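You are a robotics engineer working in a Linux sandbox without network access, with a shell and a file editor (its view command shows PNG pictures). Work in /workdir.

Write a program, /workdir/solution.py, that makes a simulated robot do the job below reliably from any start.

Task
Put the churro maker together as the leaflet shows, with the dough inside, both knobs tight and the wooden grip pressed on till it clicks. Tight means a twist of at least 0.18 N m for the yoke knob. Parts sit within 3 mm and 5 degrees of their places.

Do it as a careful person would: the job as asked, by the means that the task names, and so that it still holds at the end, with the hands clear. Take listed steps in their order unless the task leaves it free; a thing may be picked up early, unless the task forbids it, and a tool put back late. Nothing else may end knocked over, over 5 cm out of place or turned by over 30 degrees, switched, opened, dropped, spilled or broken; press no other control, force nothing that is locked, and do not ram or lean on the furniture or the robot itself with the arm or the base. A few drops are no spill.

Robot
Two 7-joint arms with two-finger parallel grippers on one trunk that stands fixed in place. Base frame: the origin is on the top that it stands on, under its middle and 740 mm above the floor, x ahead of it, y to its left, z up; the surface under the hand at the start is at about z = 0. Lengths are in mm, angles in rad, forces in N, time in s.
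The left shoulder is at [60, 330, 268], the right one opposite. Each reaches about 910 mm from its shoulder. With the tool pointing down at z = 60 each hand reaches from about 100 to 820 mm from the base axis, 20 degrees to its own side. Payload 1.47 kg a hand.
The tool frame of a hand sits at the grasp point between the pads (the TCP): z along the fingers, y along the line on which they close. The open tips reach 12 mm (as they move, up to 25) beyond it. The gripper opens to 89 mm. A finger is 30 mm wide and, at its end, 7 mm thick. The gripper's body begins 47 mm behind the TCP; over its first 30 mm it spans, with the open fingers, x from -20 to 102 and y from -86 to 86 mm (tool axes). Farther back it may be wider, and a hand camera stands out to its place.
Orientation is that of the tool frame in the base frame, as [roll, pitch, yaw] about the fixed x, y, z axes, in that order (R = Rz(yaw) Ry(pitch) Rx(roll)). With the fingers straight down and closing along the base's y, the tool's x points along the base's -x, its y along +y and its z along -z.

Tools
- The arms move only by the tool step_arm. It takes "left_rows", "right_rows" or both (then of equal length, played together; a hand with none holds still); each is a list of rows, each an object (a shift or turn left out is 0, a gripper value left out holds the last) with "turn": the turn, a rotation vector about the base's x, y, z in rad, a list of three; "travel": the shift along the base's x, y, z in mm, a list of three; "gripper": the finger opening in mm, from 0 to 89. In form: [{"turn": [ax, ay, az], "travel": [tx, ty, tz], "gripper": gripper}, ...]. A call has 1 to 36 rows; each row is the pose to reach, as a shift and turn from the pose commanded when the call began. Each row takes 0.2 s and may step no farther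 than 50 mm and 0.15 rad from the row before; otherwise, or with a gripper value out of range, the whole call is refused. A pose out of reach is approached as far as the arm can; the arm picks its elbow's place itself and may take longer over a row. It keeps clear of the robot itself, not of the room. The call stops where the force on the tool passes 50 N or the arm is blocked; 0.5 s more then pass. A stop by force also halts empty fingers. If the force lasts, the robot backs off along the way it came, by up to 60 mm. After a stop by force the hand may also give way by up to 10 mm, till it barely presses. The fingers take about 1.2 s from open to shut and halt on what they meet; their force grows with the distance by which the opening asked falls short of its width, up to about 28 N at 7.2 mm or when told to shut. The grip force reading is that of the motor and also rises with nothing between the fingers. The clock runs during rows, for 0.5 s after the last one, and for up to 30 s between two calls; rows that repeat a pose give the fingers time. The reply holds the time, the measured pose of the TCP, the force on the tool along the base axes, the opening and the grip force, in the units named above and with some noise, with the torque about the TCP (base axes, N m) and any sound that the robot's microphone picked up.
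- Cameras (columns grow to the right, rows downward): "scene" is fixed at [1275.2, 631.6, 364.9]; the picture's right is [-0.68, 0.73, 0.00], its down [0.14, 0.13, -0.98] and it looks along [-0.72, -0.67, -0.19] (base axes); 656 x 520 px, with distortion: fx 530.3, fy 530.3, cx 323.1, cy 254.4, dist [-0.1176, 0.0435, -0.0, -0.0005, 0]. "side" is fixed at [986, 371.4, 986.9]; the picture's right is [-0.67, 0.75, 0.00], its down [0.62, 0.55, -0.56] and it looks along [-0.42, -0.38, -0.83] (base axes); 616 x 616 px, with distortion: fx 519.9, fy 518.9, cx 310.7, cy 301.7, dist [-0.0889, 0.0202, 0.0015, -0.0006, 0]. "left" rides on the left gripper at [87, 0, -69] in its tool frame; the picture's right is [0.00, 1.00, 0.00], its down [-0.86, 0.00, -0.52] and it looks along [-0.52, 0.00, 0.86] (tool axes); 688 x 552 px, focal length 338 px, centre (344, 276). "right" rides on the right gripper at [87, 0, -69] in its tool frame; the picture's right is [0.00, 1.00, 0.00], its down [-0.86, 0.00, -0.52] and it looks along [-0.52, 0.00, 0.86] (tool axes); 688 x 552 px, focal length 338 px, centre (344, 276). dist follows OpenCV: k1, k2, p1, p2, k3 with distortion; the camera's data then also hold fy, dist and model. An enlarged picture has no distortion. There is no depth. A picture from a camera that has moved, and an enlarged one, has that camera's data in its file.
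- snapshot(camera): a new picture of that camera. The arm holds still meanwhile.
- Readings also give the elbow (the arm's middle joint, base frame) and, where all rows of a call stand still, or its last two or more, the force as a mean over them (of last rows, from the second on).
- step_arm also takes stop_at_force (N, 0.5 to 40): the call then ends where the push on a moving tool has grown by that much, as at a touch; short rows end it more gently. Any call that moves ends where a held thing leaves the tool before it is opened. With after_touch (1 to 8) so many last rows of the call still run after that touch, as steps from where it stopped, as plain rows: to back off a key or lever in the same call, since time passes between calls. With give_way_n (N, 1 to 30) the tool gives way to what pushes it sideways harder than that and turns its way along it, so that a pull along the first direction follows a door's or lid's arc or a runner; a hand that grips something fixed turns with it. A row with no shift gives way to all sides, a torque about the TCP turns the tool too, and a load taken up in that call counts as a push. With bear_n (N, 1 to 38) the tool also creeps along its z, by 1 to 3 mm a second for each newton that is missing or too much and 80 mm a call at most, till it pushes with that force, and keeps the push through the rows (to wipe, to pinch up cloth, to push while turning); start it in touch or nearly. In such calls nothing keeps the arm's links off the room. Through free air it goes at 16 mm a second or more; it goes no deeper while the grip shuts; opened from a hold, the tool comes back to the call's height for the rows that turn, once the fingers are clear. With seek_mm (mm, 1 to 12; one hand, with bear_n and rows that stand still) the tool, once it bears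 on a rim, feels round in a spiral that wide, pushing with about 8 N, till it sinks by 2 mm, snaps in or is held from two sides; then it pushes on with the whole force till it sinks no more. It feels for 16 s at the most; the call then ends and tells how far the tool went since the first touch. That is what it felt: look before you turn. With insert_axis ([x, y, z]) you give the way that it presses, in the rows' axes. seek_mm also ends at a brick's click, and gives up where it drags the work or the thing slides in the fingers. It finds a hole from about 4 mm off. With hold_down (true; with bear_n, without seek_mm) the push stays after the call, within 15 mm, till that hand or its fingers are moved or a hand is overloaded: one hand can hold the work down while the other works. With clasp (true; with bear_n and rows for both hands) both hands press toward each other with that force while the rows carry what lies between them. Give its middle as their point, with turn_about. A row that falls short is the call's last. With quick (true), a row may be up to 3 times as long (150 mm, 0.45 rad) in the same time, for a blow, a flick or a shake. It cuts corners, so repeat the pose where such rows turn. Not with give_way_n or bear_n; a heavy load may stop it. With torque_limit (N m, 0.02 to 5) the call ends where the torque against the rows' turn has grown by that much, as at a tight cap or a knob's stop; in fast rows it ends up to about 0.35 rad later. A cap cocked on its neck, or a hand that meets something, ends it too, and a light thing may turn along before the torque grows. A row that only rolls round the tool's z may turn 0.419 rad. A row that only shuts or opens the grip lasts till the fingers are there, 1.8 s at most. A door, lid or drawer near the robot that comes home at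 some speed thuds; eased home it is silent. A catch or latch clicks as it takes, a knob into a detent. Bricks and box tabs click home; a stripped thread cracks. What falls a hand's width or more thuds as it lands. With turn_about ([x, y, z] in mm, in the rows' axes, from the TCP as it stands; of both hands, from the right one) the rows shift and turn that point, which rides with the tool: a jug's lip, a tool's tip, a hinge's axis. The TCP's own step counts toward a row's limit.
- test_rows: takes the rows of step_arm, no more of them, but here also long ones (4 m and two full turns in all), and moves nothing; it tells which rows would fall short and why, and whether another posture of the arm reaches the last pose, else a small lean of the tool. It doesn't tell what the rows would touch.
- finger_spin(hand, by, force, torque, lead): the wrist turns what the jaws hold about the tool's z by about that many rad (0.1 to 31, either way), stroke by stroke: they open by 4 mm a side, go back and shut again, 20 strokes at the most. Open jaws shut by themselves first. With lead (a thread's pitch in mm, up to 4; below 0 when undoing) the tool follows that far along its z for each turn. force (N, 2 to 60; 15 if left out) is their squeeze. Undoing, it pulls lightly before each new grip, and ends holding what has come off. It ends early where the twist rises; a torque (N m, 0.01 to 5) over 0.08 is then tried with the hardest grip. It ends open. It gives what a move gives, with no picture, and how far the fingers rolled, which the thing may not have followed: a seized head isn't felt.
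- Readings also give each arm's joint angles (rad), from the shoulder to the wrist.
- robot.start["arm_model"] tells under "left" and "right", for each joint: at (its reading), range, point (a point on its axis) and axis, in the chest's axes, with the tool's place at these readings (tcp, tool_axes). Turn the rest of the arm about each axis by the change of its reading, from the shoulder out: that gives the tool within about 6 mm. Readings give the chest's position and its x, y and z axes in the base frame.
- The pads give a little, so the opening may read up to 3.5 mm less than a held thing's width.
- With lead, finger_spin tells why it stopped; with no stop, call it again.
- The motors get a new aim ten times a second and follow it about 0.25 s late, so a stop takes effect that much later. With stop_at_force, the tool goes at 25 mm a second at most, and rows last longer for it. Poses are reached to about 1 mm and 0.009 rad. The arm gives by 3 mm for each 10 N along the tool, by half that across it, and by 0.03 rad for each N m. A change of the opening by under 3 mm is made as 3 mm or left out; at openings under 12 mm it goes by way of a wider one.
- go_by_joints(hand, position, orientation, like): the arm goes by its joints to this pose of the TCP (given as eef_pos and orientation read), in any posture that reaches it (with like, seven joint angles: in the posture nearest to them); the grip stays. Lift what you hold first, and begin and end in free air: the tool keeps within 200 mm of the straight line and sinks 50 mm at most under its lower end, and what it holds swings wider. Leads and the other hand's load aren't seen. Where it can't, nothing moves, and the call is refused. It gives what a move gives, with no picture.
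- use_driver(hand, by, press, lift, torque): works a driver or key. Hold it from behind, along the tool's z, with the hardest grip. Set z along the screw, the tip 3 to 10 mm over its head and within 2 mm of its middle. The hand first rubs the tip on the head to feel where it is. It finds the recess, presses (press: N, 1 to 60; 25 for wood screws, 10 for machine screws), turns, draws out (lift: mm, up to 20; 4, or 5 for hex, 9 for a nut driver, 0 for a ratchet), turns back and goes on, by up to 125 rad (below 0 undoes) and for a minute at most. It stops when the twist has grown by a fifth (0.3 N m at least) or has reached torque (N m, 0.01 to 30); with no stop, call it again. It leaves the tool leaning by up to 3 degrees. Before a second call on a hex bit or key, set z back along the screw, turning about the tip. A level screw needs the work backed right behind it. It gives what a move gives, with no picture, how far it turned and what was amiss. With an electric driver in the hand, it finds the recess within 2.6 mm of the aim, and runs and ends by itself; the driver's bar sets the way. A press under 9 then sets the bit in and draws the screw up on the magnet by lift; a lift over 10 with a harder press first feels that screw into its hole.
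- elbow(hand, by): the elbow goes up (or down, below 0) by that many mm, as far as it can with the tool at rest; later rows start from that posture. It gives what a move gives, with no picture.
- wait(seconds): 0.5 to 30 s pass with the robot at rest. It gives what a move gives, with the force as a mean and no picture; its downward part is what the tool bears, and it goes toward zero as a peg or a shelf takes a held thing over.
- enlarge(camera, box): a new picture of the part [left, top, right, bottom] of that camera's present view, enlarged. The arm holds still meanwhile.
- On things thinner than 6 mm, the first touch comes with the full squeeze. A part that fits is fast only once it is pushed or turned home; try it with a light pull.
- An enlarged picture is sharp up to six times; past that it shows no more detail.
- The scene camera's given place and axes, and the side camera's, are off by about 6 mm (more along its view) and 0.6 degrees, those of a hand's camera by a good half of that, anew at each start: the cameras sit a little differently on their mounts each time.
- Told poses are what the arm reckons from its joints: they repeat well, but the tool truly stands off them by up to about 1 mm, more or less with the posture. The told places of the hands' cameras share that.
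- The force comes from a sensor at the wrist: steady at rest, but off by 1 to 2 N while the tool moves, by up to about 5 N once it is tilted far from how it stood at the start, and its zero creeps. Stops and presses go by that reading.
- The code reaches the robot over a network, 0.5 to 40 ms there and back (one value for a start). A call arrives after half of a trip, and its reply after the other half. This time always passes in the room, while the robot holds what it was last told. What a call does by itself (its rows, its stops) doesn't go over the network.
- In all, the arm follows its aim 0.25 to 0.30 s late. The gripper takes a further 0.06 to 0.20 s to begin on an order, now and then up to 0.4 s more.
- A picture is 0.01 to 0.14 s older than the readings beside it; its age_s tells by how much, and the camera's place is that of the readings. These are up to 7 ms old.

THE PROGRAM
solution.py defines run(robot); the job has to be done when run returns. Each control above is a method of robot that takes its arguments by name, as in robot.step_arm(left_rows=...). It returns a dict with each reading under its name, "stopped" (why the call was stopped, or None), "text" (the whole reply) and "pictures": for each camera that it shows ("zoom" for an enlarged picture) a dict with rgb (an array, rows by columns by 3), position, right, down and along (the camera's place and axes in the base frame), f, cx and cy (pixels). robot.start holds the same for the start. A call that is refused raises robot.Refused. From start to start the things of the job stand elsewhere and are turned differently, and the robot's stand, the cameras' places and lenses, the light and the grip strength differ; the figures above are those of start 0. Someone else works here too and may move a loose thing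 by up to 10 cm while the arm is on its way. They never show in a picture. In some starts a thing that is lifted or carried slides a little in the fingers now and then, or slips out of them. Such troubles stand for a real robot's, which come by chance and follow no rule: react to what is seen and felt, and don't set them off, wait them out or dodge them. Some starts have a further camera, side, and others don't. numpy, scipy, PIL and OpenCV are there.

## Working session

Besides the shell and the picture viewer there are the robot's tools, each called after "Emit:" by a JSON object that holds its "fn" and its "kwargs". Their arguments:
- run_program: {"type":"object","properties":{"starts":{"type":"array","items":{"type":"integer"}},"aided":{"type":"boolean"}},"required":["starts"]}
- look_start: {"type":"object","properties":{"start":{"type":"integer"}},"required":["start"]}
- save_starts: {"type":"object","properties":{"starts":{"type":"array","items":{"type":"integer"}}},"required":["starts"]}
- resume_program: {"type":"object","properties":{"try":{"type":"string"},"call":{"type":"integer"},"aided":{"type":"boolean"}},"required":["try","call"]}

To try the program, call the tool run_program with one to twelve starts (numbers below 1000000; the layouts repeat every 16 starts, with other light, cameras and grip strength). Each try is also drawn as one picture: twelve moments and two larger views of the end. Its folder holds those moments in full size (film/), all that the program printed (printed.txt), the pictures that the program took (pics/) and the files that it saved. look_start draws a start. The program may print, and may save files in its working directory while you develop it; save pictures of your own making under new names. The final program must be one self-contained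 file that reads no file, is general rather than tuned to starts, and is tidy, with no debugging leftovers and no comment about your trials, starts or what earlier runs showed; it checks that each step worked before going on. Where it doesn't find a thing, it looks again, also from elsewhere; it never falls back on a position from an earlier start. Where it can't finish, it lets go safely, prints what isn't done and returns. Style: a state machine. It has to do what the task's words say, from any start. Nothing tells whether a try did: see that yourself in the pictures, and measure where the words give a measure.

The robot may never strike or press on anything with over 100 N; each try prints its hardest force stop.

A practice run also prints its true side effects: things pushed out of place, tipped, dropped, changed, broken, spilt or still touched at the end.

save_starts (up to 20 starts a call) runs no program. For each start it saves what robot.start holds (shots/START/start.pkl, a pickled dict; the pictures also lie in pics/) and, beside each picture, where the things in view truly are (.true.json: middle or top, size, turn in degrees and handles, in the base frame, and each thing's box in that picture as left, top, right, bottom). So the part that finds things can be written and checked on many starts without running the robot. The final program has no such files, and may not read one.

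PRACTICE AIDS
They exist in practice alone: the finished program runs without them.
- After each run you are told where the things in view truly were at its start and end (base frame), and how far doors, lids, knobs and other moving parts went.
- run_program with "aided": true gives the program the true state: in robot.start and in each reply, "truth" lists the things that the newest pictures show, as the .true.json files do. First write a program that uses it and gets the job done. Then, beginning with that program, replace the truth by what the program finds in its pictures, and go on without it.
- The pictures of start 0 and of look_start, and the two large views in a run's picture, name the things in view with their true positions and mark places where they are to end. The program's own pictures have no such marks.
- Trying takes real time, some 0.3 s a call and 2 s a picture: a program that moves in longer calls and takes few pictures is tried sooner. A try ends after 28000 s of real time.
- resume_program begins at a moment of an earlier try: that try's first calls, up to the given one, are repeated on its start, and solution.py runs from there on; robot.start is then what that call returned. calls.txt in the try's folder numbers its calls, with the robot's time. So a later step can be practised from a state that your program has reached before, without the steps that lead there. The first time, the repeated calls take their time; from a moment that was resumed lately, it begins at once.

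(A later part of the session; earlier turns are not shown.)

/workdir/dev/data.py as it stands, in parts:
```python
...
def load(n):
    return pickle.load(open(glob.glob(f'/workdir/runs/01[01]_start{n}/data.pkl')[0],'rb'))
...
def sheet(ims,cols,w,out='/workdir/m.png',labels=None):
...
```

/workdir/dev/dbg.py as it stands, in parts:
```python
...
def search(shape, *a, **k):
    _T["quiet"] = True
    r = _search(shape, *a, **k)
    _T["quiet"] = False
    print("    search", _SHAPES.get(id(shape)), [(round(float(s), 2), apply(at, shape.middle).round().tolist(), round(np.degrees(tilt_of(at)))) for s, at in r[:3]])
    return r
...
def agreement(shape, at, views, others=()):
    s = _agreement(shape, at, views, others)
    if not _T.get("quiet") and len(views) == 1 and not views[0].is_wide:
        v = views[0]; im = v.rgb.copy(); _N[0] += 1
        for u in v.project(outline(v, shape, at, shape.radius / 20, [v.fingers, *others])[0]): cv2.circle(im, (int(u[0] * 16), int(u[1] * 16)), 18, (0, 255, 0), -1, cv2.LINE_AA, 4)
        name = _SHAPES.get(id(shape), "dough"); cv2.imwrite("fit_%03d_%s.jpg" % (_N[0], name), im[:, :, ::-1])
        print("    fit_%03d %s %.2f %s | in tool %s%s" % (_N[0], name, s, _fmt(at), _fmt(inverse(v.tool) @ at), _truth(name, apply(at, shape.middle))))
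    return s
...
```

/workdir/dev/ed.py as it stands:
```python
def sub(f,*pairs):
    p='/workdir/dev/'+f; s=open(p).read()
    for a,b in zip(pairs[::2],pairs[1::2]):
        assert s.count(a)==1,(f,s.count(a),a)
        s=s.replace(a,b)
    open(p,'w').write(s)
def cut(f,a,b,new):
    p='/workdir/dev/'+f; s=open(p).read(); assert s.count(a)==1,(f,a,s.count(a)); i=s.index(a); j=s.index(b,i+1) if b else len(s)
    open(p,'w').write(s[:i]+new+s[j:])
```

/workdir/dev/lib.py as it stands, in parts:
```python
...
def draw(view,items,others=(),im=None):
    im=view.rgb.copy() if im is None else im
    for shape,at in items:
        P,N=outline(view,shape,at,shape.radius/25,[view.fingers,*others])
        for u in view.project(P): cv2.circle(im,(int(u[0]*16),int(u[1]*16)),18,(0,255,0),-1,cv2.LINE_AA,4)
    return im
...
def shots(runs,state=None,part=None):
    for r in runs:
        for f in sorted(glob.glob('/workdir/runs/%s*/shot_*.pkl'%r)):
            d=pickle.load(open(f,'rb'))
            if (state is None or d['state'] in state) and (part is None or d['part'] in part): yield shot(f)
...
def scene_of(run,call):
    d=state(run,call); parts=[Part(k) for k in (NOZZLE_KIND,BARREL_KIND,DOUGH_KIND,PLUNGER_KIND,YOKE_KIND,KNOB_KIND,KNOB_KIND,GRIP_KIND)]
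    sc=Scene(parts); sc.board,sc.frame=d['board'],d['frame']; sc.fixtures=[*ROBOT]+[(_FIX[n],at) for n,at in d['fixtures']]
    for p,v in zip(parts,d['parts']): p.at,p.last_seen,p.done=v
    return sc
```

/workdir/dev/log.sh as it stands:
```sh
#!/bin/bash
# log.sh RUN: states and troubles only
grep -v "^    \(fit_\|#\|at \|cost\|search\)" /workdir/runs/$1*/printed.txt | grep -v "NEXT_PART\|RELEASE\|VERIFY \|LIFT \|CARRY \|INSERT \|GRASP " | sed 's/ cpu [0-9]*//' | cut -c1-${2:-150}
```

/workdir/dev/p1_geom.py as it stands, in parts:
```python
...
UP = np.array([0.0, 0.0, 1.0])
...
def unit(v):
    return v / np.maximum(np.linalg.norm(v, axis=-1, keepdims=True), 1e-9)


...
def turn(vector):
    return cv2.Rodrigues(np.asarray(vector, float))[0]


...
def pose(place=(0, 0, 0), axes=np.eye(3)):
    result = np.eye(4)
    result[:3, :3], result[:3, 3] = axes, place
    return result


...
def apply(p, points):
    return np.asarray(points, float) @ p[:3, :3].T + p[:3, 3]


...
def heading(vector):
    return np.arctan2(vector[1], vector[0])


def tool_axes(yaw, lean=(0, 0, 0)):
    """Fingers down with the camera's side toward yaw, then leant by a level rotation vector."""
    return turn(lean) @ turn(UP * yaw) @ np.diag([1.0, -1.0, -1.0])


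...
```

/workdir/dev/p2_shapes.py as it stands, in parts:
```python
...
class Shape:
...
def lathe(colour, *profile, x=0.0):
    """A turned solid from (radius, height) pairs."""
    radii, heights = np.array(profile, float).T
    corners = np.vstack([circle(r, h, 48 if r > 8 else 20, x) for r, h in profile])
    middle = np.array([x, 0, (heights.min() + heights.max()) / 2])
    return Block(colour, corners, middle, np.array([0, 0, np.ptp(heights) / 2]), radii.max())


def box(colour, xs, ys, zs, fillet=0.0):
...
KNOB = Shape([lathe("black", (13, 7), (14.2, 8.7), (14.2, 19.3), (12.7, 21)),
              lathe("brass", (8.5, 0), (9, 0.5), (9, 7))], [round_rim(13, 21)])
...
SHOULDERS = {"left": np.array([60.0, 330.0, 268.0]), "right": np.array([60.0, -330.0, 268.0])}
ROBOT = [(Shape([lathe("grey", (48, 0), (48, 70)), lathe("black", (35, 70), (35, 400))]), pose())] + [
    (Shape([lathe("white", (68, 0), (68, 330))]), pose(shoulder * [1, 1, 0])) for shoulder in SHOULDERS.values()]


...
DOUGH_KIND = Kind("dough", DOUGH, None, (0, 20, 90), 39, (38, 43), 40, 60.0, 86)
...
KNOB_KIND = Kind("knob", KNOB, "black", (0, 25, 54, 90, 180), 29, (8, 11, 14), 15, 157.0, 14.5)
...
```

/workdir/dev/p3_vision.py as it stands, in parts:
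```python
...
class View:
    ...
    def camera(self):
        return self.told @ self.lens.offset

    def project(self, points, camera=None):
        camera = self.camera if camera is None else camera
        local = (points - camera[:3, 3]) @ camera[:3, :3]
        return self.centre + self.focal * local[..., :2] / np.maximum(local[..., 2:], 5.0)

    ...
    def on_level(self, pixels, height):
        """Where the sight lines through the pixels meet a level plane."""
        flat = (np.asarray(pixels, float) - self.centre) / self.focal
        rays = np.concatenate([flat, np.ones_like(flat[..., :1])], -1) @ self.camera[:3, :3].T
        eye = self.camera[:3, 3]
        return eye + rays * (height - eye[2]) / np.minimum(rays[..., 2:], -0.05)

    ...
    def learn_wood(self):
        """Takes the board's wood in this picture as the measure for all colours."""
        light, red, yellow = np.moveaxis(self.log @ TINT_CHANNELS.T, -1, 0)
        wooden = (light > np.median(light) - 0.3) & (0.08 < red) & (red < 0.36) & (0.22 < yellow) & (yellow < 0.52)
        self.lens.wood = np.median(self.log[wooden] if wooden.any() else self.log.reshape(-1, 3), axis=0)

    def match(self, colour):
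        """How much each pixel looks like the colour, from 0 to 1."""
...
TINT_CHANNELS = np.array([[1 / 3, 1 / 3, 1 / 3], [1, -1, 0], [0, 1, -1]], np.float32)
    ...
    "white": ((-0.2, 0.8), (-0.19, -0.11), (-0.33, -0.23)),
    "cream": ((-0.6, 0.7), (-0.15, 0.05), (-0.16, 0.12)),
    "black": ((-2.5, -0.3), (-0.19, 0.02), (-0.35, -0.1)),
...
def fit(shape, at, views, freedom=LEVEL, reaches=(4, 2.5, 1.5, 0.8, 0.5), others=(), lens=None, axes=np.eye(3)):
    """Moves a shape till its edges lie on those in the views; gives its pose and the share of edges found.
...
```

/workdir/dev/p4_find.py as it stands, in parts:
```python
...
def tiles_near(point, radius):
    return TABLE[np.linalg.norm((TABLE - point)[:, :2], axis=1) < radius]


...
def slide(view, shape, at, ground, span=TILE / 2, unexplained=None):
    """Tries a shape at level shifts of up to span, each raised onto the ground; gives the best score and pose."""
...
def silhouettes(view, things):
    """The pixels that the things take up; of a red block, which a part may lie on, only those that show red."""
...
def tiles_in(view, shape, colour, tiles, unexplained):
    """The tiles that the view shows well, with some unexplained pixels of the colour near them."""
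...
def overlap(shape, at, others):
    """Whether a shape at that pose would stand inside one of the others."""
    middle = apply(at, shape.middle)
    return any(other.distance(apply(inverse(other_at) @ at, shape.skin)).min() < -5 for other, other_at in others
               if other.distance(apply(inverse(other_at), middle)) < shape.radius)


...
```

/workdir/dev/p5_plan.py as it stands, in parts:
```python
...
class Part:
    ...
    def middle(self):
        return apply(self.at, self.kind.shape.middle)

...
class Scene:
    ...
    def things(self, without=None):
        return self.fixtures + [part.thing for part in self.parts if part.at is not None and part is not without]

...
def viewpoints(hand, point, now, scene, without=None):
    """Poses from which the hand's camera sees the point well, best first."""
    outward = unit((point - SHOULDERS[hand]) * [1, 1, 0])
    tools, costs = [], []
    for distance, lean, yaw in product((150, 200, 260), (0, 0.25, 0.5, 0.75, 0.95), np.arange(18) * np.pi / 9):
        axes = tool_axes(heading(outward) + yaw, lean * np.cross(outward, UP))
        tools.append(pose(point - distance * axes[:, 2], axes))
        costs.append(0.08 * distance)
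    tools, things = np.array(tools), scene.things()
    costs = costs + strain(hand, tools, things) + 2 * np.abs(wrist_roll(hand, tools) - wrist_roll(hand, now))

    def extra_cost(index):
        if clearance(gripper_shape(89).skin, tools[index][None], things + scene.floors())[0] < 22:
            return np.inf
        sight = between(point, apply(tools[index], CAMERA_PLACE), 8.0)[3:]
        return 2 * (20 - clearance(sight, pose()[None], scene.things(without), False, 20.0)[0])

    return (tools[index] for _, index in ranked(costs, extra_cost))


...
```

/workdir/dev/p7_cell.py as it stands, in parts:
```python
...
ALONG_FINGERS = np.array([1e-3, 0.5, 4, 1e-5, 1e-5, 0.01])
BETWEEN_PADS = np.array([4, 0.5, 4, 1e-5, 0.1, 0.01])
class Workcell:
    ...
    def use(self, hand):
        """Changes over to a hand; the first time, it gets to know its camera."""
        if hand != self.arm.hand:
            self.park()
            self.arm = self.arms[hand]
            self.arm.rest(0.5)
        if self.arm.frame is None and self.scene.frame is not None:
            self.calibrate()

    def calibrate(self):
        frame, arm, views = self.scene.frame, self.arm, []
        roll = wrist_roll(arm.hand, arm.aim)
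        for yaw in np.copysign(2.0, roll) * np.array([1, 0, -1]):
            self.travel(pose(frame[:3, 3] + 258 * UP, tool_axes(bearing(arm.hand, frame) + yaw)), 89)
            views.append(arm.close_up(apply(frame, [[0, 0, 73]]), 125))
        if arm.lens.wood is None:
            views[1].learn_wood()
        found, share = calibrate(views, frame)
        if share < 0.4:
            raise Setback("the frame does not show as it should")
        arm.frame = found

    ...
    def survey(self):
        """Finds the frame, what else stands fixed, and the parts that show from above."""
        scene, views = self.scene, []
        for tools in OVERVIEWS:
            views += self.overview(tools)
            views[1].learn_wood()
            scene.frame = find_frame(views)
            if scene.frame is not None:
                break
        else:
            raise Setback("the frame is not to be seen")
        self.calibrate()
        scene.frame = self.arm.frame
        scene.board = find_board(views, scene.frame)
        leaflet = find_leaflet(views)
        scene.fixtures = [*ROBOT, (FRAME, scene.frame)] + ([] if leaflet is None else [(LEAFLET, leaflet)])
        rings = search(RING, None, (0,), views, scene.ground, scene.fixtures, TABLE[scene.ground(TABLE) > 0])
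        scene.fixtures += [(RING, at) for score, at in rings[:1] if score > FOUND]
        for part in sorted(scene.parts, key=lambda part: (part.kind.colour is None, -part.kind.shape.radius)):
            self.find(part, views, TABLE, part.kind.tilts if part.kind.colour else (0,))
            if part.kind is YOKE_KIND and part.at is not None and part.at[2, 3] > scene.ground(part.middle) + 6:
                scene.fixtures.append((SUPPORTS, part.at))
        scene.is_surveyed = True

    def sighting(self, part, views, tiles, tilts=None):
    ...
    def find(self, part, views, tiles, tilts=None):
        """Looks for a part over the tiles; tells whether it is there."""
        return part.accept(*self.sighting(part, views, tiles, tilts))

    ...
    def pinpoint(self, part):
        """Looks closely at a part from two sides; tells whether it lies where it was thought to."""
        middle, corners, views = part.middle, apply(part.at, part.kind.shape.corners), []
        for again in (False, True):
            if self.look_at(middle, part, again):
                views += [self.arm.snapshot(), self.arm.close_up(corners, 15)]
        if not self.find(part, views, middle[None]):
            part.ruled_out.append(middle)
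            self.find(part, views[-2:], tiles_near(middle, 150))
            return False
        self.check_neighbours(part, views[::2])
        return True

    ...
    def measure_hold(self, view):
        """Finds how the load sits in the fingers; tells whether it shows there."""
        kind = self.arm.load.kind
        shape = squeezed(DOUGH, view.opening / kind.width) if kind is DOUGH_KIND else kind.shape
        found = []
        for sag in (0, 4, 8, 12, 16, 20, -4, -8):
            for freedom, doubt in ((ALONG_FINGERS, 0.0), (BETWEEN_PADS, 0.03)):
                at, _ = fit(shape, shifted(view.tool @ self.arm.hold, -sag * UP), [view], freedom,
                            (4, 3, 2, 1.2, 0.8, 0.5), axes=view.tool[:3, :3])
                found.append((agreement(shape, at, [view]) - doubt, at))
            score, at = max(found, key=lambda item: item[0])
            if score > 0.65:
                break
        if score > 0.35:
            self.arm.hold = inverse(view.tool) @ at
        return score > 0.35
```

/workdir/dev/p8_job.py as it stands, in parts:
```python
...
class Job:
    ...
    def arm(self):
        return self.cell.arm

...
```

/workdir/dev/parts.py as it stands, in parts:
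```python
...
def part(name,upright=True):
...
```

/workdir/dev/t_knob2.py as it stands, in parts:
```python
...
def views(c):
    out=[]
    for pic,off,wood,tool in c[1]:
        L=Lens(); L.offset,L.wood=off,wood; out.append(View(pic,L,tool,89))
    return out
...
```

```bash
cd /workdir/dev; for r in 64 72 74 76 78; do echo == $r; ./log.sh 028_start$r 220 | grep -v "^\[" | head -20; ./log.sh 028_start$r 220 | tail -2; done; ls ../runs/028_start76 | grep -v "shot_\|state_\|fit_" | head; cat ../shots/1/pics/000_side.true.json | head -c 2500
```

```text
== 64
    frame [510.3 -55.1  12. ] tilt 0.0 yaw -0 [('nozzle', [643.0, -155.0, 34.0]), ('barrel', [865.0, -12.0, 54.0]), ('dough', [636.0, 111.0, 41.0]), ('plunger', [306.0, -160.0, 57.0]), ('yoke', [311.0, 50.0, 30.0]), ('kn
GRASP: the nozzle is no longer where it was
The churro maker is put together.
[ 869.6 #311] FINISH grip right
The churro maker is put together.
== 72
    frame [459.5 -53.7  12. ] tilt 0.0 yaw 0 [('nozzle', [684.0, -106.0, 33.0]), ('barrel', [761.0, -14.0, 54.0]), ('dough', [292.0, 109.0, 41.0]), ('plunger', [447.0, -212.0, 45.0]), ('yoke', [259.0, 51.0, 30.0]), ('kno
The churro maker is put together.
[ 808.7 #287] FINISH grip right
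The churro maker is put together.
== 74
    frame [510.6 -55.6  12. ] tilt 0.0 yaw 0 [('nozzle', [644.0, -130.0, 29.0]), ('barrel', [862.0, 2.0, 54.0]), ('dough', [428.0, 53.0, 41.0]), ('plunger', [383.0, -140.0, 57.0]), ('yoke', [310.0, 49.0, 30.0]), ('knob',
GRASP: the dough is no longer where it was
GRASP: the fingers did not close on the dough
LOCATE: the knob is not to be seen
The churro maker is put together.
[1099.5 #381] FINISH grip left
The churro maker is put together.
== 76
    frame [460.6 -55.9  12. ] tilt 0.0 yaw 0 [('nozzle', [682.0, -135.0, 34.0]), ('barrel', [641.0, 7.0, 54.0]), ('dough', [595.0, 98.0, 41.0]), ('plunger', [398.0, -189.0, 57.0]), ('yoke', [261.0, 49.0, 30.0]), ('knob',
VERIFY: the dough is not seen in its place
    test: left hand would fall short: row 16, 17, 18, 19, 20, 21, 22, 23, 24, 25 (row 16: joint 7 at its end (1 is at the shoulder); short by 0.0 mm and 1.414 rad; anothe
The churro maker is put together.
[ 773.0 #255] FINISH grip right
The churro maker is put together.
== 78
    frame [460.1 -54.4  12. ] tilt 0.0 yaw 179 [('nozzle', [622.0, -150.0, 34.0]), ('barrel', [764.0, -40.0, 54.0]), ('dough', [398.0, 54.0, 41.0]), ('plunger', [291.0, -154.0, 57.0]), ('yoke', [260.0, 52.0, 30.0]), ('kn
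The churro maker is put together.
[ 826.2 #306] FINISH grip right
The churro maker is put together.
calls.txt
film
film.png
pics
printed.txt
solution.py
{"time_s": 0.0, "things": [{"name": "star nozzle", "centre": [732.0, -145.0, 34.0], "size": [58.0, 58.0, 44.0], "yaw": 162.0, "tilt": 0, "foot_top_z": [12.0, 56.0], "box": [208, 372, 238, 401]}, {"name": "dough barrel", "centre": [695.0, -4.0, 55.0], "size": [50.0, 50.0, 85.0], "yaw": 70.0, "tilt": 0, "foot_top_z": [12.0, 97.0], "box": [275, 382, 301, 428]}, {"name": "roll of dough", "centre": [577.0, 55.0, 41.0], "size": [39.0, 39.0, 58.0], "yaw": 27.0, "tilt": 0, "foot_top_z": [12.0, 70.0], "box": [337, 370, 358, 401]}, {"name": "plunger", "centre": [323.0, -221.0, 49.0], "size": [43.0, 43.0, 90.0], "yaw": -14.0, "tilt": 19, "foot_top_z": [-2.0, 100.0], "box": [306, 249, 325, 286]}, {"name": "yoke bar", "centre": [310.0, 50.0, 30.0], "size": [140.0, 30.0, 12.0], "yaw": -180.0, "tilt": 0, "foot_top_z": [24.0, 36.0], "box": [389, 294, 432, 337]}, {"name": "yoke knob", "centre": [376.0, -2.0, 23.0], "size": [29.0, 29.0, 21.0], "yaw": -137.0, "tilt": 0, "foot_top_z": [12.0, 33.0], "box": [369, 316, 383, 330]}, {"name": "yoke knob", "centre": [90.0, -70.0, 13.0], "size": [29.0, 29.0, 21.0], "yaw": -82.0, "tilt": 90, "foot_top_z": [-6.0, 32.0], "box": [408, 245, 420, 257]}, {"name": "plunger grip", "centre": [180.0, -135.0, 29.0], "size": [46.0, 46.0, 33.0], "yaw": 1.0, "tilt": 0, "foot_top_z": [12.0, 45.0], "box": [365, 246, 383, 263]}, {"name": "churro maker frame", "centre": [510.0, -55.0, 98.0], "size": [170.0, 120.0, 171.0], "yaw": -180.0, "tilt": 0, "foot_top_z": [12.0, 183.0], "box": [277, 279, 366, 388]}, {"name": "churro work board", "centre": [510.0, -25.0, 19.0], "size": [800.0, 330.0, 38.0], "yaw": -180.0, "tilt":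 0, "foot_top_z": [0.0, 38.0], "box": [147, 239, 483, 538]}]}
```

View /workdir/start0/pics/000_side.png

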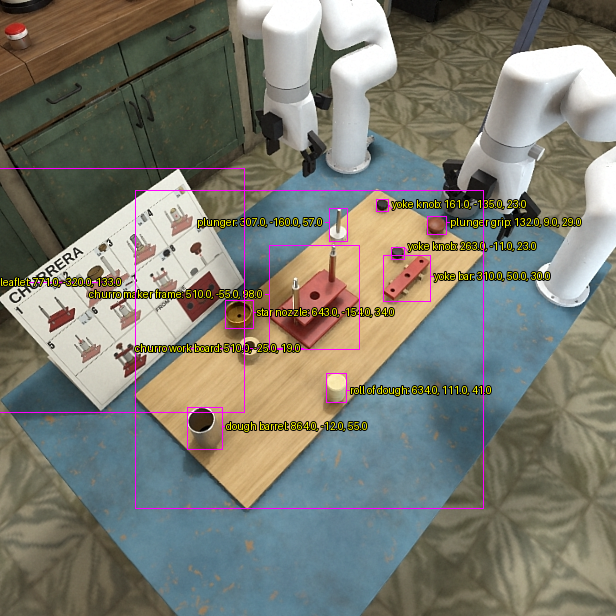

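```bash
cd /workdir/dev; cat > x.py <<'E'
from lib import *
ims=[]
for s in shots(['028_start74']):
    if s['call'] in (238,241):
        v=s['view']; ims.append(draw(v,ROBOT[:1])); print(s['call'],s['hand'],v.tool[:3,3],v.camera[:3,3])
im=cv2.imread('/workdir/start0/pics/000_scene.png')[:,:,::-1]
ims.append(cv2.resize(im,(688,552)))
import pickle
d=pickle.load(open('/workdir/shots/10/start.pkl','rb'))
ims.append(d['pictures']['left']['rgb'])
sheet(ims,2) if True else 0
E
sed -n 1,40p data.py; python x.py
```

```text
import pickle,glob,cv2,numpy as np
def load(n):
    return pickle.load(open(glob.glob(f'/workdir/runs/01[01]_start{n}/data.pkl')[0],'rb'))
ALL=[0,1,4,5,18,19,22,23,24,25,26,27,44,45,46,47]
def sheet(ims,cols,w,out='/workdir/m.png',labels=None):
    L=[]
    for i,im in enumerate(ims):
        h=int(w*0.803); s=min(w/im.shape[1],h/im.shape[0]); im=cv2.resize(np.ascontiguousarray(im[:,:,::-1]),None,fx=s,fy=s,interpolation=cv2.INTER_AREA)
        c=np.zeros((h,w,3),np.uint8); c[:im.shape[0],:im.shape[1]]=im[:h,:w]
        if labels: cv2.putText(c,str(labels[i]),(3,13),0,0.45,(0,255,255),1)
        L.append(c)
    while len(L)%cols: L.append(L[0]*0)
    cv2.imwrite(out,np.vstack([np.hstack(L[i:i+cols]) for i in range(0,len(L),cols)]))
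238 left [ 87.6  58.3 341.5] [ 62.28333833  -6.72883335 431.73170937]
241 left [ 82.2 118.2 318.2] [ -9.03466327 158.71635124 373.39939901]Traceback (most recent call last):
  File "/workdir/dev/x.py", line 11, in <module>
    sheet(ims,2) if True else 0
    ~~~~~^^^^^^^
TypeError: sheet() missing 1 required positional argument: 'w'
```

```bash
cd /workdir/dev; sed -i 's/sheet(ims,2) if True else 0/sheet(ims,2,688)/' x.py; python x.py
```

```text
238 left [ 87.6  58.3 341.5] [ 62.28333833  -6.72883335 431.73170937]
241 left [ 82.2 118.2 318.2] [ -9.03466327 158.71635124 373.39939901]
```

View /workdir/m.png

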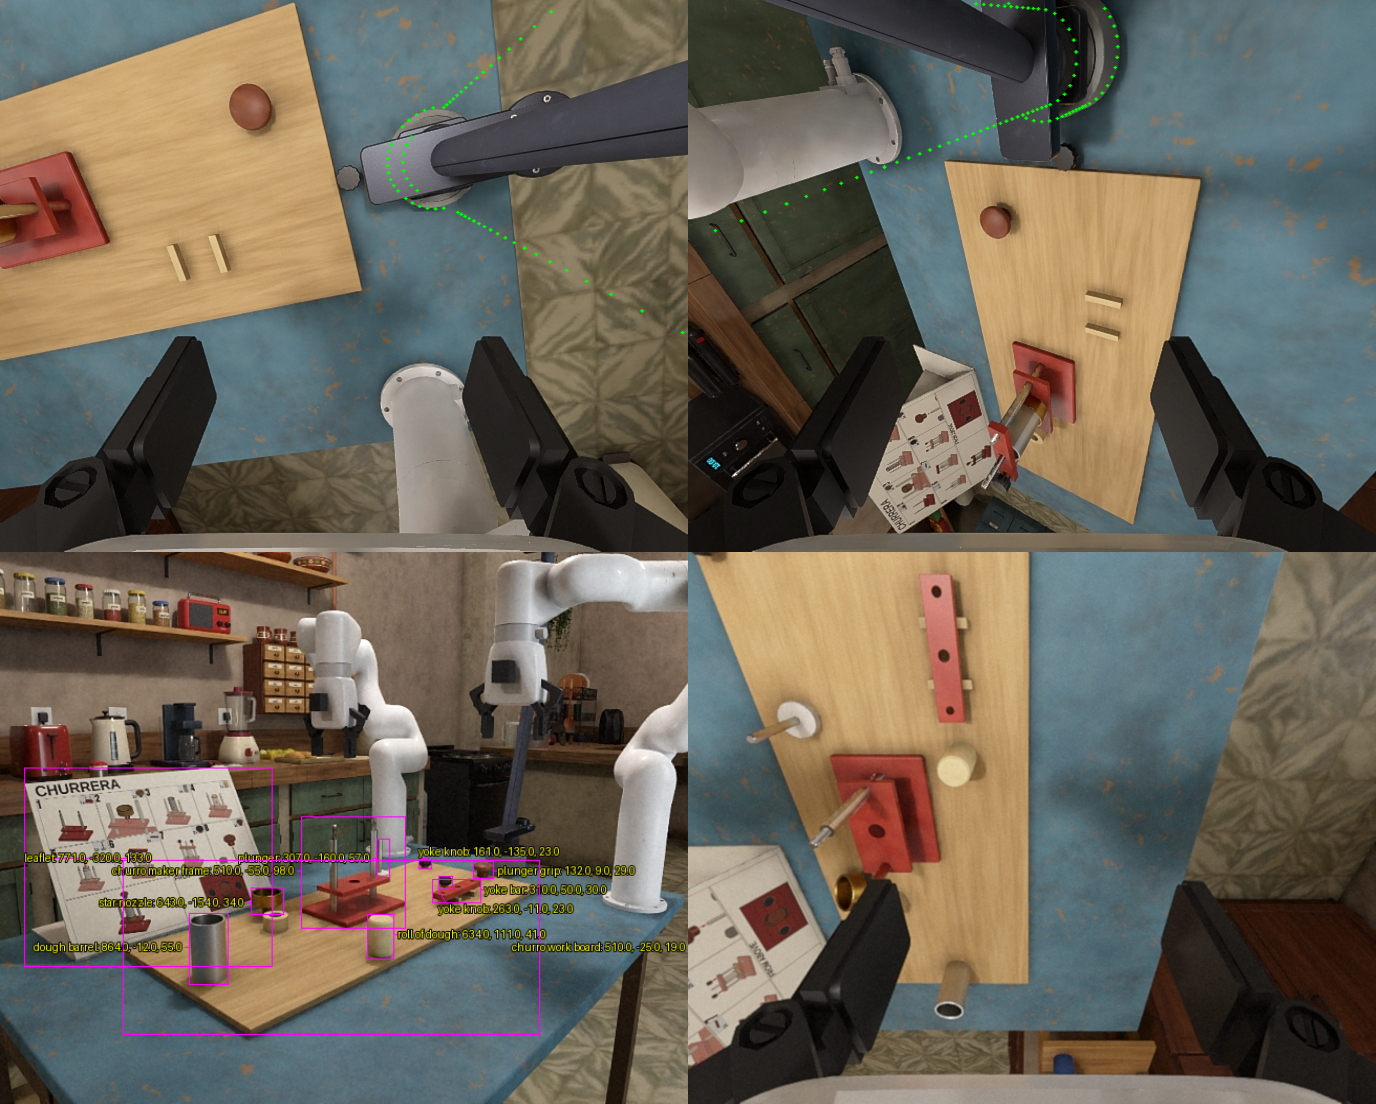

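```bash
cd /workdir/dev; cat > x.py <<'E'
from lib import *
S={s['call']:s for s in shots(['028_start74']) if s['call'] in (238,241)}
a,b=S[238]['view'],S[241]['view']
ims=[cv2.resize(a.rgb[40:280,320:620],None,fx=3,fy=3,interpolation=cv2.INTER_CUBIC),cv2.resize(b.rgb[0:240,180:480],None,fx=3,fy=3,interpolation=cv2.INTER_CUBIC)]
sheet(ims,2,900)
tint=(a.log-a.lens.wood)@TINT_CHANNELS.T
print(tint[170:186:3,340:357:4].round(2).reshape(-1,3)[::3]); print(a.match('black')[170:186:3,340:357:4].round(2))
sc=scene_of('028_start74',238)
oth=sc.things()
print([(round(s,2),apply(at,KNOB.middle).round()) for s,at in search(KNOB,'black',KNOB_KIND.tilts,[a,b],sc.ground,oth,tiles_near(np.array([95,0,0]),250))])
print([(round(s,2),apply(at,KNOB.middle).round()) for s,at in search(KNOB,'black',KNOB_KIND.tilts,[a,b],sc.ground,oth[1:],tiles_near(np.array([95,0,0]),250))])
print([(round(s,2),apply(at,KNOB.middle).round()) for s,at in search(KNOB,'black',KNOB_KIND.tilts,[a],sc.ground,oth,tiles_near(np.array([95,0,0]),250))])
print([t for t in S[238]['truth'] if 'knob' in t['name']], [(n,None if at is None else at[:3,3].round()) for n,at,d in S[238]['parts']])
E
python x.py
```

```text
[[-0.31 -0.18 -0.33]
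 [-0.12 -0.16 -0.32]
 [-0.2  -0.15 -0.32]
 [-0.14 -0.16 -0.32]
 [-0.21 -0.15 -0.32]
 [-0.28 -0.15 -0.31]
 [-0.22 -0.15 -0.32]
 [-0.29 -0.14 -0.32]
 [-0.23 -0.16 -0.32]
 [-0.3  -0.14 -0.31]]
[[1.   0.47 0.29 0.16 1.  ]
 [0.97 0.64 0.47 0.36 0.22]
 [0.96 0.93 0.78 0.66 0.67]
 [1.   0.93 0.86 0.82 0.75]
 [1.   1.   0.98 0.98 0.88]
 [1.   1.   1.   1.   1.  ]]
[]
[(np.float64(0.27), array([40., 10., 13.])), (np.float64(0.27), array([40., 10., 13.])), (np.float64(0.25), array([24., -1., 14.])), (np.float64(0.25), array([40., 10., 13.])), (np.float64(0.25), array([24.,  7., 13.])), (np.float64(0.25), array([40., 10., 13.])), (np.float64(0.23), array([38.,  8., 13.])), (np.float64(0.23), array([25., -1., 15.])), (np.float64(0.23), array([24.,  7., 14.])), (np.float64(0.22), array([24.,  8., 13.])), (np.float64(0.22), array([26.,  8., 10.])), (np.float64(0.22), array([41.,  4., 14.])), (np.float64(0.21), array([25.,  6., 13.])), (np.float64(0.21), array([27.,  3., 14.])), (np.float64(0.21), array([24., 28., 14.])), (np.float64(0.19), array([29.,  7., 13.])), (np.float64(0.19), array([28.,  7., 13.])), (np.float64(0.18), array([34.,  9., 13.])), (np.float64(0.15), array([26., -2., 11.])), (np.float64(0.15), array([31.,  5., 13.]))]
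[]
[{'name': 'yoke knob', 'centre': [566.0, -55.0, 180.0], 'size': [29.0, 29.0, 21.0], 'yaw': -40.0, 'tilt': 0, 'foot_top_z': [169.0, 190.0]}, {'name': 'yoke knob', 'centre': [95.0, -3.0, 11.0], 'size': [29.0, 29.0, 21.0], 'yaw': 129.0, 'tilt': 0, 'foot_top_z': [0.0, 21.0]}] [('nozzle', array([511., -55.,  46.])), ('barrel', array([511., -55.,  72.])), ('dough', array([510., -57.,  72.])), ('plunger', array([512., -54., 130.])), ('yoke', array([511., -55., 157.])), ('knob', array([566., -54., 169.])), ('knob', None), ('grip', array([ 181., -100.,   12.]))]
```

View /workdir/m.png

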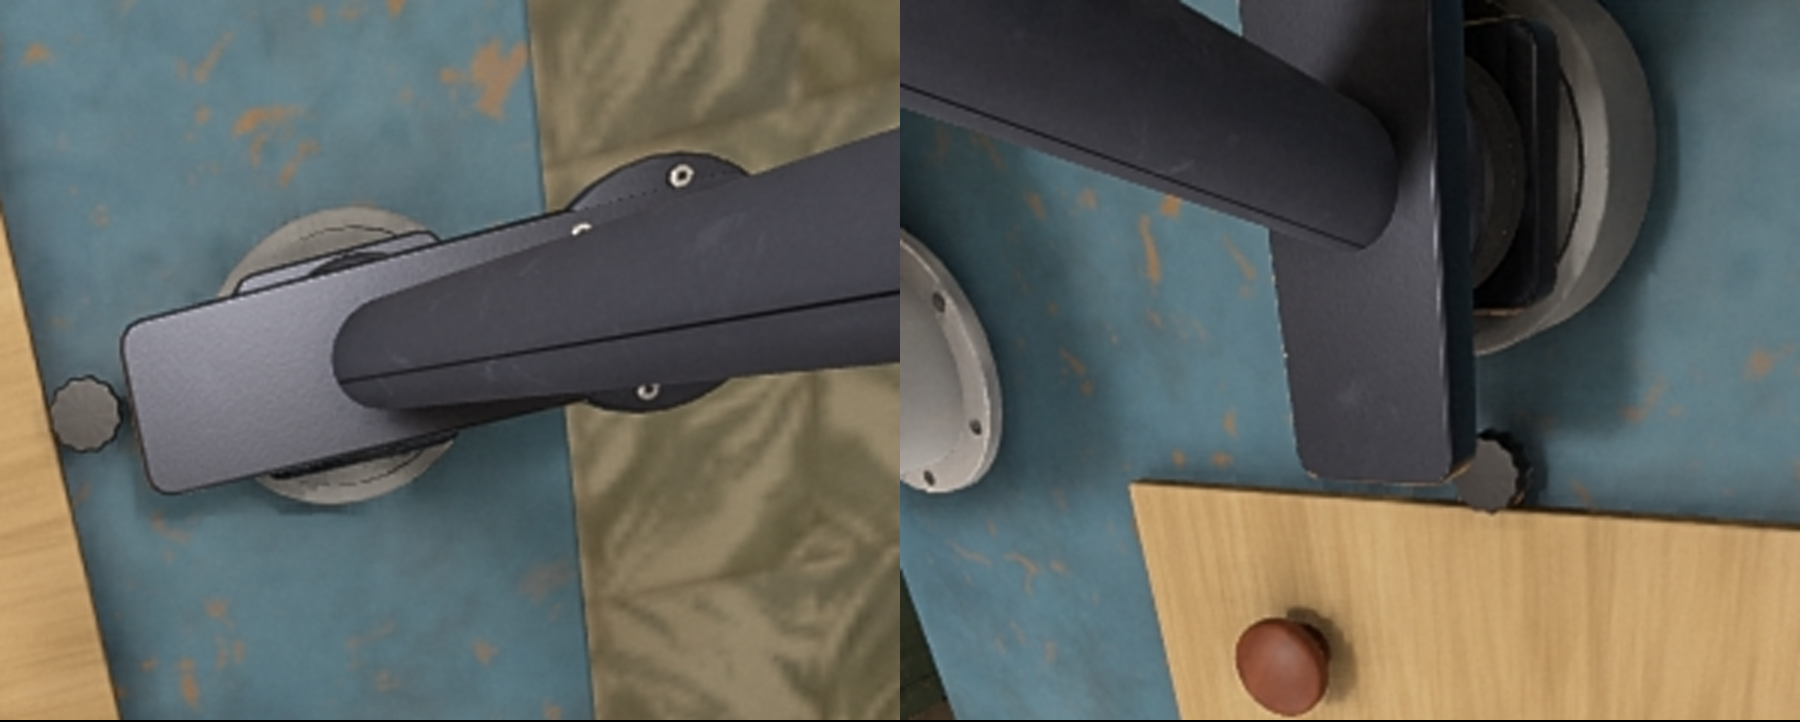

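```bash
cd /workdir/dev; cat > x.py <<'E'
from lib import *
S={s['call']:s for s in shots(['028_start74']) if s['call'] in (238,241)}
a,b=S[238]['view'],S[241]['view']
def ray(v,p):
    d=unit(np.append((np.array(p,float)-v.centre)/v.focal,1)@v.camera[:3,:3].T); return v.camera[:3,3],d
def tri(pa,pb):
    (o1,d1),(o2,d2)=ray(a,(320+pa[0]/3,40+pa[1]/3)),ray(b,(180+(pb[0]-900)/3,pb[1]/3))
    t=np.linalg.lstsq(np.c_[d1,-d2],o2-o1,rcond=None)[0]; return ((o1+t[0]*d1+o2+t[1]*d2)/2).round(), round(np.linalg.norm(o1+t[0]*d1-o2-t[1]*d2))
print(tri((118,322),(1298,482)),tri((158,497),(1452,482)),tri((342,380),(1363,247)))
for p in ((680,175),(650,390),(580,228)): print(a.on_level([320+p[0]/3,40+p[1]/3],100).round())
for z in (200,300,400):
  print(z,[a.on_level([320+p[0]/3,40+p[1]/3],z).round() for p in ((899,130),(899,365),(899,292))],[b.on_level([180+(p[0]-900)/3,p[1]/3],z).round() for p in ((900,105),(900,88),(1185,0))])
for z in (0,20,30): print([b.on_level([180+(p[0]-900)/3,p[1]/3],z).round() for p in ((1655,150),(1608,150))])
sc=scene_of('028_start74',238); oth=sc.things()
at=pose([95,-3,0])
for v in (a,b):
    un=~silhouettes(v,[v.fingers,*oth])
    print(tiles_in(v,KNOB,'black',tiles_near(at[:3,3],60),un), slide(v,KNOB,at,sc.ground,25,un)[0], slide(v,KNOB,at,sc.ground,25)[0],agreement(KNOB,fit(KNOB,at,[v])[0],[v],oth), overlap(KNOB,at,oth))
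E
python x.py; grep -n "search knob\|LOCATE knob" ../runs/028_start74/printed.txt | cut -c1-200
```

```text
(array([ 74., -26., 108.]), 3) (array([ 72.,  26., 106.]), 2) (array([ 12.,   5., 108.]), 2)
[-90. -28. 100.]
[-78.  28. 100.]
[-62. -21. 100.]
200 [array([-84., -20., 200.]), array([-83.,  24., 200.]), array([-83.,  10., 200.])] [array([-24., -46., 200.]), array([-27., -45., 200.]), array([-32.,  28., 200.])]
300 [array([-21., -14., 300.]), array([-21.,  11., 300.]), array([-21.,   3., 300.])] [array([-15.,  72., 300.]), array([-16.,  73., 300.]), array([-19., 104., 300.])]
400 [array([ 42.,  -9., 400.]), array([ 42.,  -3., 400.]), array([ 42.,  -4., 400.])] [array([ -7., 190., 400.]), array([ -6., 190., 400.]), array([ -6., 179., 400.])]
[array([-1., 50.,  0.]), array([-2., 35.,  0.])]
[array([-1., 56., 20.]), array([-3., 42., 20.])]
[array([-2., 59., 30.]), array([-3., 45., 30.])]
[] 0.14039487 0.9359657 0.8529571666313773 False
[] 0.19634892 0.7443847 0.6352465646446259 False
8:    search knob [(0.68, [215.0, -173.0, 23.0], 0), (0.64, [94.0, -6.0, 10.0], 0), (0.64, [91.0, -5.0, 13.0], 54)]
9:    search knob [(0.64, [94.0, -6.0, 10.0], 0), (0.64, [91.0, -5.0, 13.0], 54), (0.63, [92.0, -5.0, 13.0], 54)]
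144:[ 391.4 #200 cpu 162] LOCATE knob right
145:    search knob [(0.76, [212.0, -171.0, 22.0], 0), (0.55, [214.0, -170.0, 25.0], 25), (0.55, [211.0, -172.0, 25.0], 25)]
168:[ 610.0 #235 cpu 171] LOCATE knob left
169:    search knob []
170:    search knob []
171:    search knob [(0.69, [95.0, -3.0, 10.0], 0), (0.63, [96.0, -3.0, 9.0], 4), (0.53, [93.0, -5.0, 13.0], 25)]
172:    search knob [(0.62, [91.0, -5.0, 13.0], 54), (0.61, [91.0, -5.0, 13.0], 54), (0.6, [94.0, -5.0, 13.0], 25)]
173:    search knob [(0.71, [94.0, -4.0, 11.0], 0), (0.68, [94.0, -4.0, 12.0], 6), (0.59, [93.0, -2.0, 13.0], 54)]
174:    search knob [(0.68, [95.0, -5.0, 10.0], 0), (0.64, [92.0, -5.0, 8.0], 10), (0.61, [91.0, -5.0, 7.0], 20)]
175:    search knob [(0.25, [177.0, 412.0, 16.0], 89), (0.25, [176.0, 412.0, 14.0], 90), (0.25, [177.0, 412.0, 15.0], 88)]
176:    search knob []
177:    search knob []
178:    search knob [(0.62, [94.0, -5.0, 11.0], 0), (0.62, [91.0, -4.0, 13.0], 54), (0.61, [91.0, -4.0, 13.0], 54)]
179:    search knob [(0.68, [94.0, -3.0, 11.0], 0), (0.67, [95.0, -3.0, 13.0], 6), (0.57, [91.0, -3.0, 13.0], 25)]
180:    search knob [(0.65, [94.0, -5.0, 10.0], 0), (0.61, [93.0, -5.0, 9.0], 10), (0.6, [92.0, -5.0, 9.0], 19)]
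184:[ 784.3 #295 cpu 253] LOCATE knob right
185:    search knob []
186:    search knob [(0.6, [94.0, -5.0, 13.0], 25), (0.6, [94.0, -5.0, 13.0], 25), (0.59, [94.0, -5.0, 10.0], 0)]
187:    search knob [(0.71, [94.0, -4.0, 11.0], 0), (0.68, [94.0, -3.0, 12.0], 6), (0.6, [93.0, -1.0, 13.0], 54)]
188:    search knob [(0.67, [96.0, -3.0, 11.0], 0), (0.62, [98.0, -4.0, 16.0], 4), (0.62, [98.0, -4.0, 15.0], 4)]
```

```bash
cd /workdir/dev; cat > x.py <<'E'
from lib import *
S={s['call']:s for s in shots(['028_start74']) if s['call'] in (238,241)}
a,b=S[238]['view'],S[241]['view']
sc=scene_of('028_start74',238); oth=sc.things()
for v in (a,b):
    u=v.project(np.array([95.,-3,15])).astype(int)
    for i,t in enumerate([v.fingers,*oth]):
        if silhouettes(v,[t])[u[1],u[0]]: print(i,t[1][:3,3],t[0].height)
E
python x.py
```

```text
14 [ 9.43988927e+01 -5.57214181e+00 -2.99253546e-08] 21.0
14 [ 9.43988927e+01 -5.57214181e+00 -2.99253546e-08] 21.0
```

```bash
cd /workdir/dev; cat > x.py <<'E'
from ed import *
sub('p2_shapes.py','''ROBOT = [(Shape([lathe("grey", (48, 0), (48, 70)), lathe("black", (35, 70), (35, 400))]), pose())] + [
    (Shape([lathe("white", (68, 0), (68, 330))]), pose(shoulder * [1, 1, 0])) for shoulder in SHOULDERS.values()]
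''','''TRUNK_FOOT = Shape([lathe("grey", (53, 0), (53, 30)), box("black", (-40, 40), (-36, 36), (30, 92)),
                    box("black", (-100, 75), (-27, 27), (92, 108))])
TRUNK_POST = Shape([box("black", (-26, 26), (-19, 19), (0, 500))])
ARM_BASE = Shape([lathe("white", (68, 0), (68, 330))])
ROBOT = [(TRUNK_FOOT, pose()), (TRUNK_POST, pose([-12, 0, 104], turn([0, -0.24, 0]))),
         *((ARM_BASE, pose(shoulder * [1, 1, 0])) for shoulder in SHOULDERS.values())]
''')
sub('p3_vision.py','"cream": ((-0.6, 0.7)','"cream": ((-1.5, 0.7)')
sub('p5_plan.py','''    for distance, lean, yaw in product((150, 200, 260), (0, 0.25, 0.5, 0.75, 0.95), np.arange(18) * np.pi / 9):
        axes = tool_axes(heading(outward) + yaw, lean * np.cross(outward, UP))
        tools.append(pose(point - distance * axes[:, 2], axes))
        costs.append(0.08 * distance)
''','''    leans = [(0, 0), *product((0.25, 0.5, 0.75, 0.95), (0,)), *product((0.3, 0.6), (-1.2, 1.2))]
    for distance, (lean, aside), yaw in product((150, 200, 260), leans, np.arange(18) * np.pi / 9):
        axes = tool_axes(heading(outward) + yaw, lean * np.cross(turn(UP * aside) @ outward, UP))
        tools.append(pose(point - distance * axes[:, 2], axes))
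        costs.append(0.08 * distance + 8 * abs(aside))
''')
sub('p7_cell.py','''        """Changes over to a hand; the first time, it gets to know its camera."""
''','''        """Changes over to a hand."""
''','''        if self.arm.frame is None and self.scene.frame is not None:
            self.calibrate()

    def calibrate(self):
''','''
    def calibrate(self):
        """Lets the hand at work get to know its camera, and the frame's place as it reckons it."""
''','''        if arm.lens.wood is None:
            views[1].learn_wood()
        found''','''        if arm.lens.wood is None:
            views[1].learn_wood()
        found''','''        scene.is_surveyed = True
''','''        self.use("left")
        self.calibrate()
        scene.is_surveyed = True
''','''        if not self.find(part, views, middle[None]):
''','''        if not views:
            part.doubts[self.arm.hand] += 150
            return False
        if not self.find(part, views, middle[None]):
''','''            for freedom, doubt in ((ALONG_FINGERS, 0.0), (BETWEEN_PADS, 0.03)):
''','''            for freedom, doubt in ((ALONG_FINGERS, 0.0), (BETWEEN_PADS, 0.3 if kind is DOUGH_KIND else 0.03)):
''')
E
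python x.py; cat t_plan.py; sed -n 184,215p ../runs/028_start74/printed.txt | cut -c1-220; grep -n "GRASP dough" -A7 ../runs/028_start*/printed.txt | grep "cost\|held\|did not" | cut -c1-250
```

```text
from lib import *
import time,pickle
np.set_printoptions(precision=2,suppress=True,linewidth=170)
K={'star nozzle':NOZZLE_KIND,'dough barrel':BARREL_KIND,'roll of dough':DOUGH_KIND,'plunger':PLUNGER_KIND,'yoke bar':YOKE_KIND,'yoke knob':KNOB_KIND,'plunger grip':GRIP_KIND}
try: S=pickle.load(open('/tmp/scenes.pkl','rb'))
except Exception:
    S={}
    for n in ALL:
        d,V,Fs=calibrated(n); F=Fs['right']; B=shifted(F,[0,30,-12]); P=[]
        ground=lambda P: 12.0*(BOARD.distance(apply(inverse(B),P*[1,1,0]+UP*6))<0)
        for name,k in K.items():
            for tr in d['truth']:
                if tr['name']!=name: continue
                at=pose([*tr['centre'][:2],tr['foot_top_z'][0]])
                if tr['tilt']:
                    i=[i for i,x in enumerate(V) if x[0]=='look '+name and np.linalg.norm(V[i+1][2].on_level(V[i+1][2].size/2,20)-tr['centre'])<40][0]
                    at=search(k.shape,k.colour,k.tilts,[x[2] for x in V[i:i+3]],ground,[(FRAME,F)],np.array([tr['centre']]))[0][1]
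                P.append((name,at))
        S[n]=(F,B,find_leaflet([v for t,h,v,s in V if t.startswith('survey')]),P)
    pickle.dump(S,open('/tmp/scenes.pkl','wb'))
def scene_of(n):
    F,B,L,P=S[n]; parts=[Part(K[nm],at=at) for nm,at in P]; sc=Scene(parts); sc.board,sc.frame=B,F
    sc.fixtures+=[(FRAME,F),(LEAFLET,L),(RING,shifted(F,[170,-30,0])),(SUPPORTS,shifted(F,[-200,105,12]))]
    return sc
if __name__=='__main__':
  for n in S:
    sc=scene_of(n); F=sc.frame; line='%2d'%n; t0=time.time()
    for p in sc.parts:
        G=[(next(grasps(h,p,sc),None),h) for h in SIDES]; G=[g for g in G if g[0]]
        if not G: line+=' | %s NONE'%p.kind.name; p.at=None; continue
        g,h=min(G,key=lambda g:g[0].cost)
        line+=' | %s %s %.0f'%(p.kind.name[:3],h[0],g.cost)+(' s%.0f t%.0f r%s'%(180-np.degrees(tilt_of(g.hold.at)),180-np.degrees(tilt_of(g.tool)),g.hold.rest and round(g.hold.rest,1)) if g.hold.rest is not None or g.tool[2,2]>-.999 else '')
        goal=F@pose([56.5*(p.kind is KNOB_KIND)*(1 if p is sc.parts[5] else -1),0,p.kind.seat+(62 if p.kind is DOUGH_KIND else 0)])
        pl=next(placings(h,goal,g.hold.at,p.kind,sc.things(p),max(30,200-goal[2,3])),None)
        line+=' >%.0f'%np.degrees(yaw_and_lean(pl)[0]) if pl is not None else ' >X'
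        p.at=F@pose([goal[0,3]-F[0,3],0,p.kind.seat])
    print(line,'%.0fs'%(time.time()-t0),flush=True)
[ 784.3 #295 cpu 253] LOCATE knob right
    search knob []
    search knob [(0.6, [94.0, -5.0, 13.0], 25), (0.6, [94.0, -5.0, 13.0], 25), (0.59, [94.0, -5.0, 10.0], 0)]
    search knob [(0.71, [94.0, -4.0, 11.0], 0), (0.68, [94.0, -3.0, 12.0], 6), (0.6, [93.0, -1.0, 13.0], 54)]
    search knob [(0.67, [96.0, -3.0, 11.0], 0), (0.62, [98.0, -4.0, 16.0], 4), (0.62, [98.0, -4.0, 15.0], 4)]
    at [96.  -2.5  0. ] tilt 0.0 yaw -3  | true err [ 1.   0.5 -0.5] tilt 0
[ 834.5 #311 cpu 284] GRASP knob right
    fit_044 knob 0.74 [95.1 -2.9  0. ] tilt 0.0 yaw -3 | in tool [-1.4  0.3 60.6] tilt 0.2 yaw 35 | true err [ 0.1  0.1 -0.5] tilt 0
    #316 step_arm p [94.9, -3.7, 38.5] F [-1.4, -0.5, 1.3] T [0.04, -0.22, -0.01] w 44.9 sq 0.1 []
    cost 35 hold [ 0.1 -0.  39.1] tilt 0.3 yaw 0 w 28.9 sq 23.9 F [-1.  -0.1  1.4]
[ 845.3 #317 cpu 285] LIFT knob right
[ 846.6 #318 cpu 285] CARRY knob right
[ 853.1 #320 cpu 285] INSERT knob right
    fit_045 knob 0.80 [454.1 -55.8 202.4] tilt 0.2 yaw 50 | in tool [ 0.1 -0.1 37.9] tilt 0.3 yaw 0 | true err [0.1 0.2 0.9] tilt 0
    fit_046 knob 0.80 [453.8 -56.1 202.1] tilt 0.9 yaw 50 | in tool [-0.3 -0.  38.2] tilt 1.3 yaw -0 | true err [-0.1 -0.   0.6] tilt 0
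    fit_047 frame 0.78 [510.7 -54.5  12. ] tilt 0.0 yaw 1 | in tool [ 35.8  43.4 228.4] tilt 0.5 yaw 50
    #324 step_arm p [454.3, -54.9, 215.7] F [-0.5, 0.1, 1.8] T [-0.01, -0.14, -0.03] w 28.9 sq 24.5 ['stopped in row 7 (right hand): the force on the tool changed by as much as was asked; the commanded pose now l']
[ 857.7 #324 cpu 285] TIGHTEN knob right
    #325 finger_spin p [454.4, -55.6, 209.7] F [-1.5, -0.1, 1.2] T [-0.02, -0.22, -0.01] w 43.7 sq 0.0 ['fingers rolled: 18.5']
    #326 finger_spin p [453.9, -55.7, 207.0] F [-1.5, 0.0, 1.0] T [-0.04, -0.22, -0.01] w 43.3 sq 0.1 ['fingers rolled: 15.882']
    #327 finger_spin p [454.6, -55.1, 205.8] F [-1.5, -0.1, 0.7] T [-0.03, -0.21, 0.0] w 42.5 sq 0.0 ['fingers rolled: 3.84', 'stopped: the twist at the wrist rose to the torque asked for']
[1018.3 #327 cpu 285] RELEASE knob right
[1021.0 #329 cpu 285] VERIFY knob right
    fit_048 knob 0.75 [453.9 -55.2 169. ] tilt 0.0 yaw 0 | in tool [ 0.3 -0.6 60.1] tilt 0.9 yaw 61 | true err [-0.1 -0.2 -0.5] tilt 0
    fit_049 knob 0.77 [454.6 -54.1 170.5] tilt 0.6 yaw 0 | in tool [ 1.6 -0.5 58.6] tilt 1.2 yaw 61 | true err [0.7 0.8 1. ] tilt 0
[1021.0 #330 cpu 285] NEXT_PART knob right
[1021.0 #330 cpu 285] LOCATE grip right
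    search grip [(0.93, [181.0, -100.0, 28.0], 0), (0.54, [181.0, -102.0, 32.0], 20), (0.53, [180.0, -99.0, 32.0], 20)]
    at [ 181.1 -100.1   12. ] tilt 0.0 yaw -1  | true err [ 0.1 -0.1 -0.5] tilt 0
[1035.5 #340 cpu 290] GRASP grip left
    fit_050 grip 0.89 [ 181.  -100.5   12. ] tilt 0.0 yaw 1 | in tool [ 0.3  0.  70.7] tilt 0.1 yaw -84 | true err [-0.  -0.5 -0.5] tilt 0
    #345 step_arm p [180.9, -100.8, 46.4] F [-0.3, -0.2, 0.2] T [0.04, 0.01, -0.01] w 62.0 sq 0.1 []
../runs/028_start64/printed.txt-97-    cost 0 hold [-0.6 -0.  62.7] tilt 0.1 yaw 0 w 35.0 sq 4.4 F [ 0.9 -0.1  1.1]
../runs/028_start65/printed.txt-73-    cost 4 hold [-0.9 -0.  62.6] tilt 0.2 yaw 0 w 34.6 sq 4.3 F [-0.2  0.4  1.1]
../runs/028_start72/printed.txt-88-    cost 9 hold [-0.7  0.  62.2] tilt 0.2 yaw 0 w 34.7 sq 2.8 F [0.1 0.5 1.3]
../runs/028_start74/printed.txt-83-    #123 step_arm p [514.1, 44.1, 73.4] F [-0.7, 0.1, 0.6] T [-0.06, -0.11, 0.01] w 36.3 sq 0.9 ['stopped in row 2 (right hand): the held thing left the tool; the commanded pose is now the measured one']
../runs/028_start74/printed.txt-84-GRASP: the fingers did not close on the dough
../runs/028_start74/printed.txt-93-    cost 4 hold [-1.1  0.  62. ] tilt 0.0 yaw 0 w 33.9 sq 2.0 F [-0.3  0.   1.4]
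../runs/028_start76/printed.txt-58-    cost 0 hold [-0.3 -0.  62.9] tilt 0.1 yaw 0 w 34.8 sq 3.6 F [ 0.2 -0.3  0.6]
../runs/028_start78/printed.txt-73-    cost 4 hold [-0.1  0.  62.7] tilt 0.2 yaw 0 w 34.4 sq 4.0 F [0.  0.6 1.6]
```

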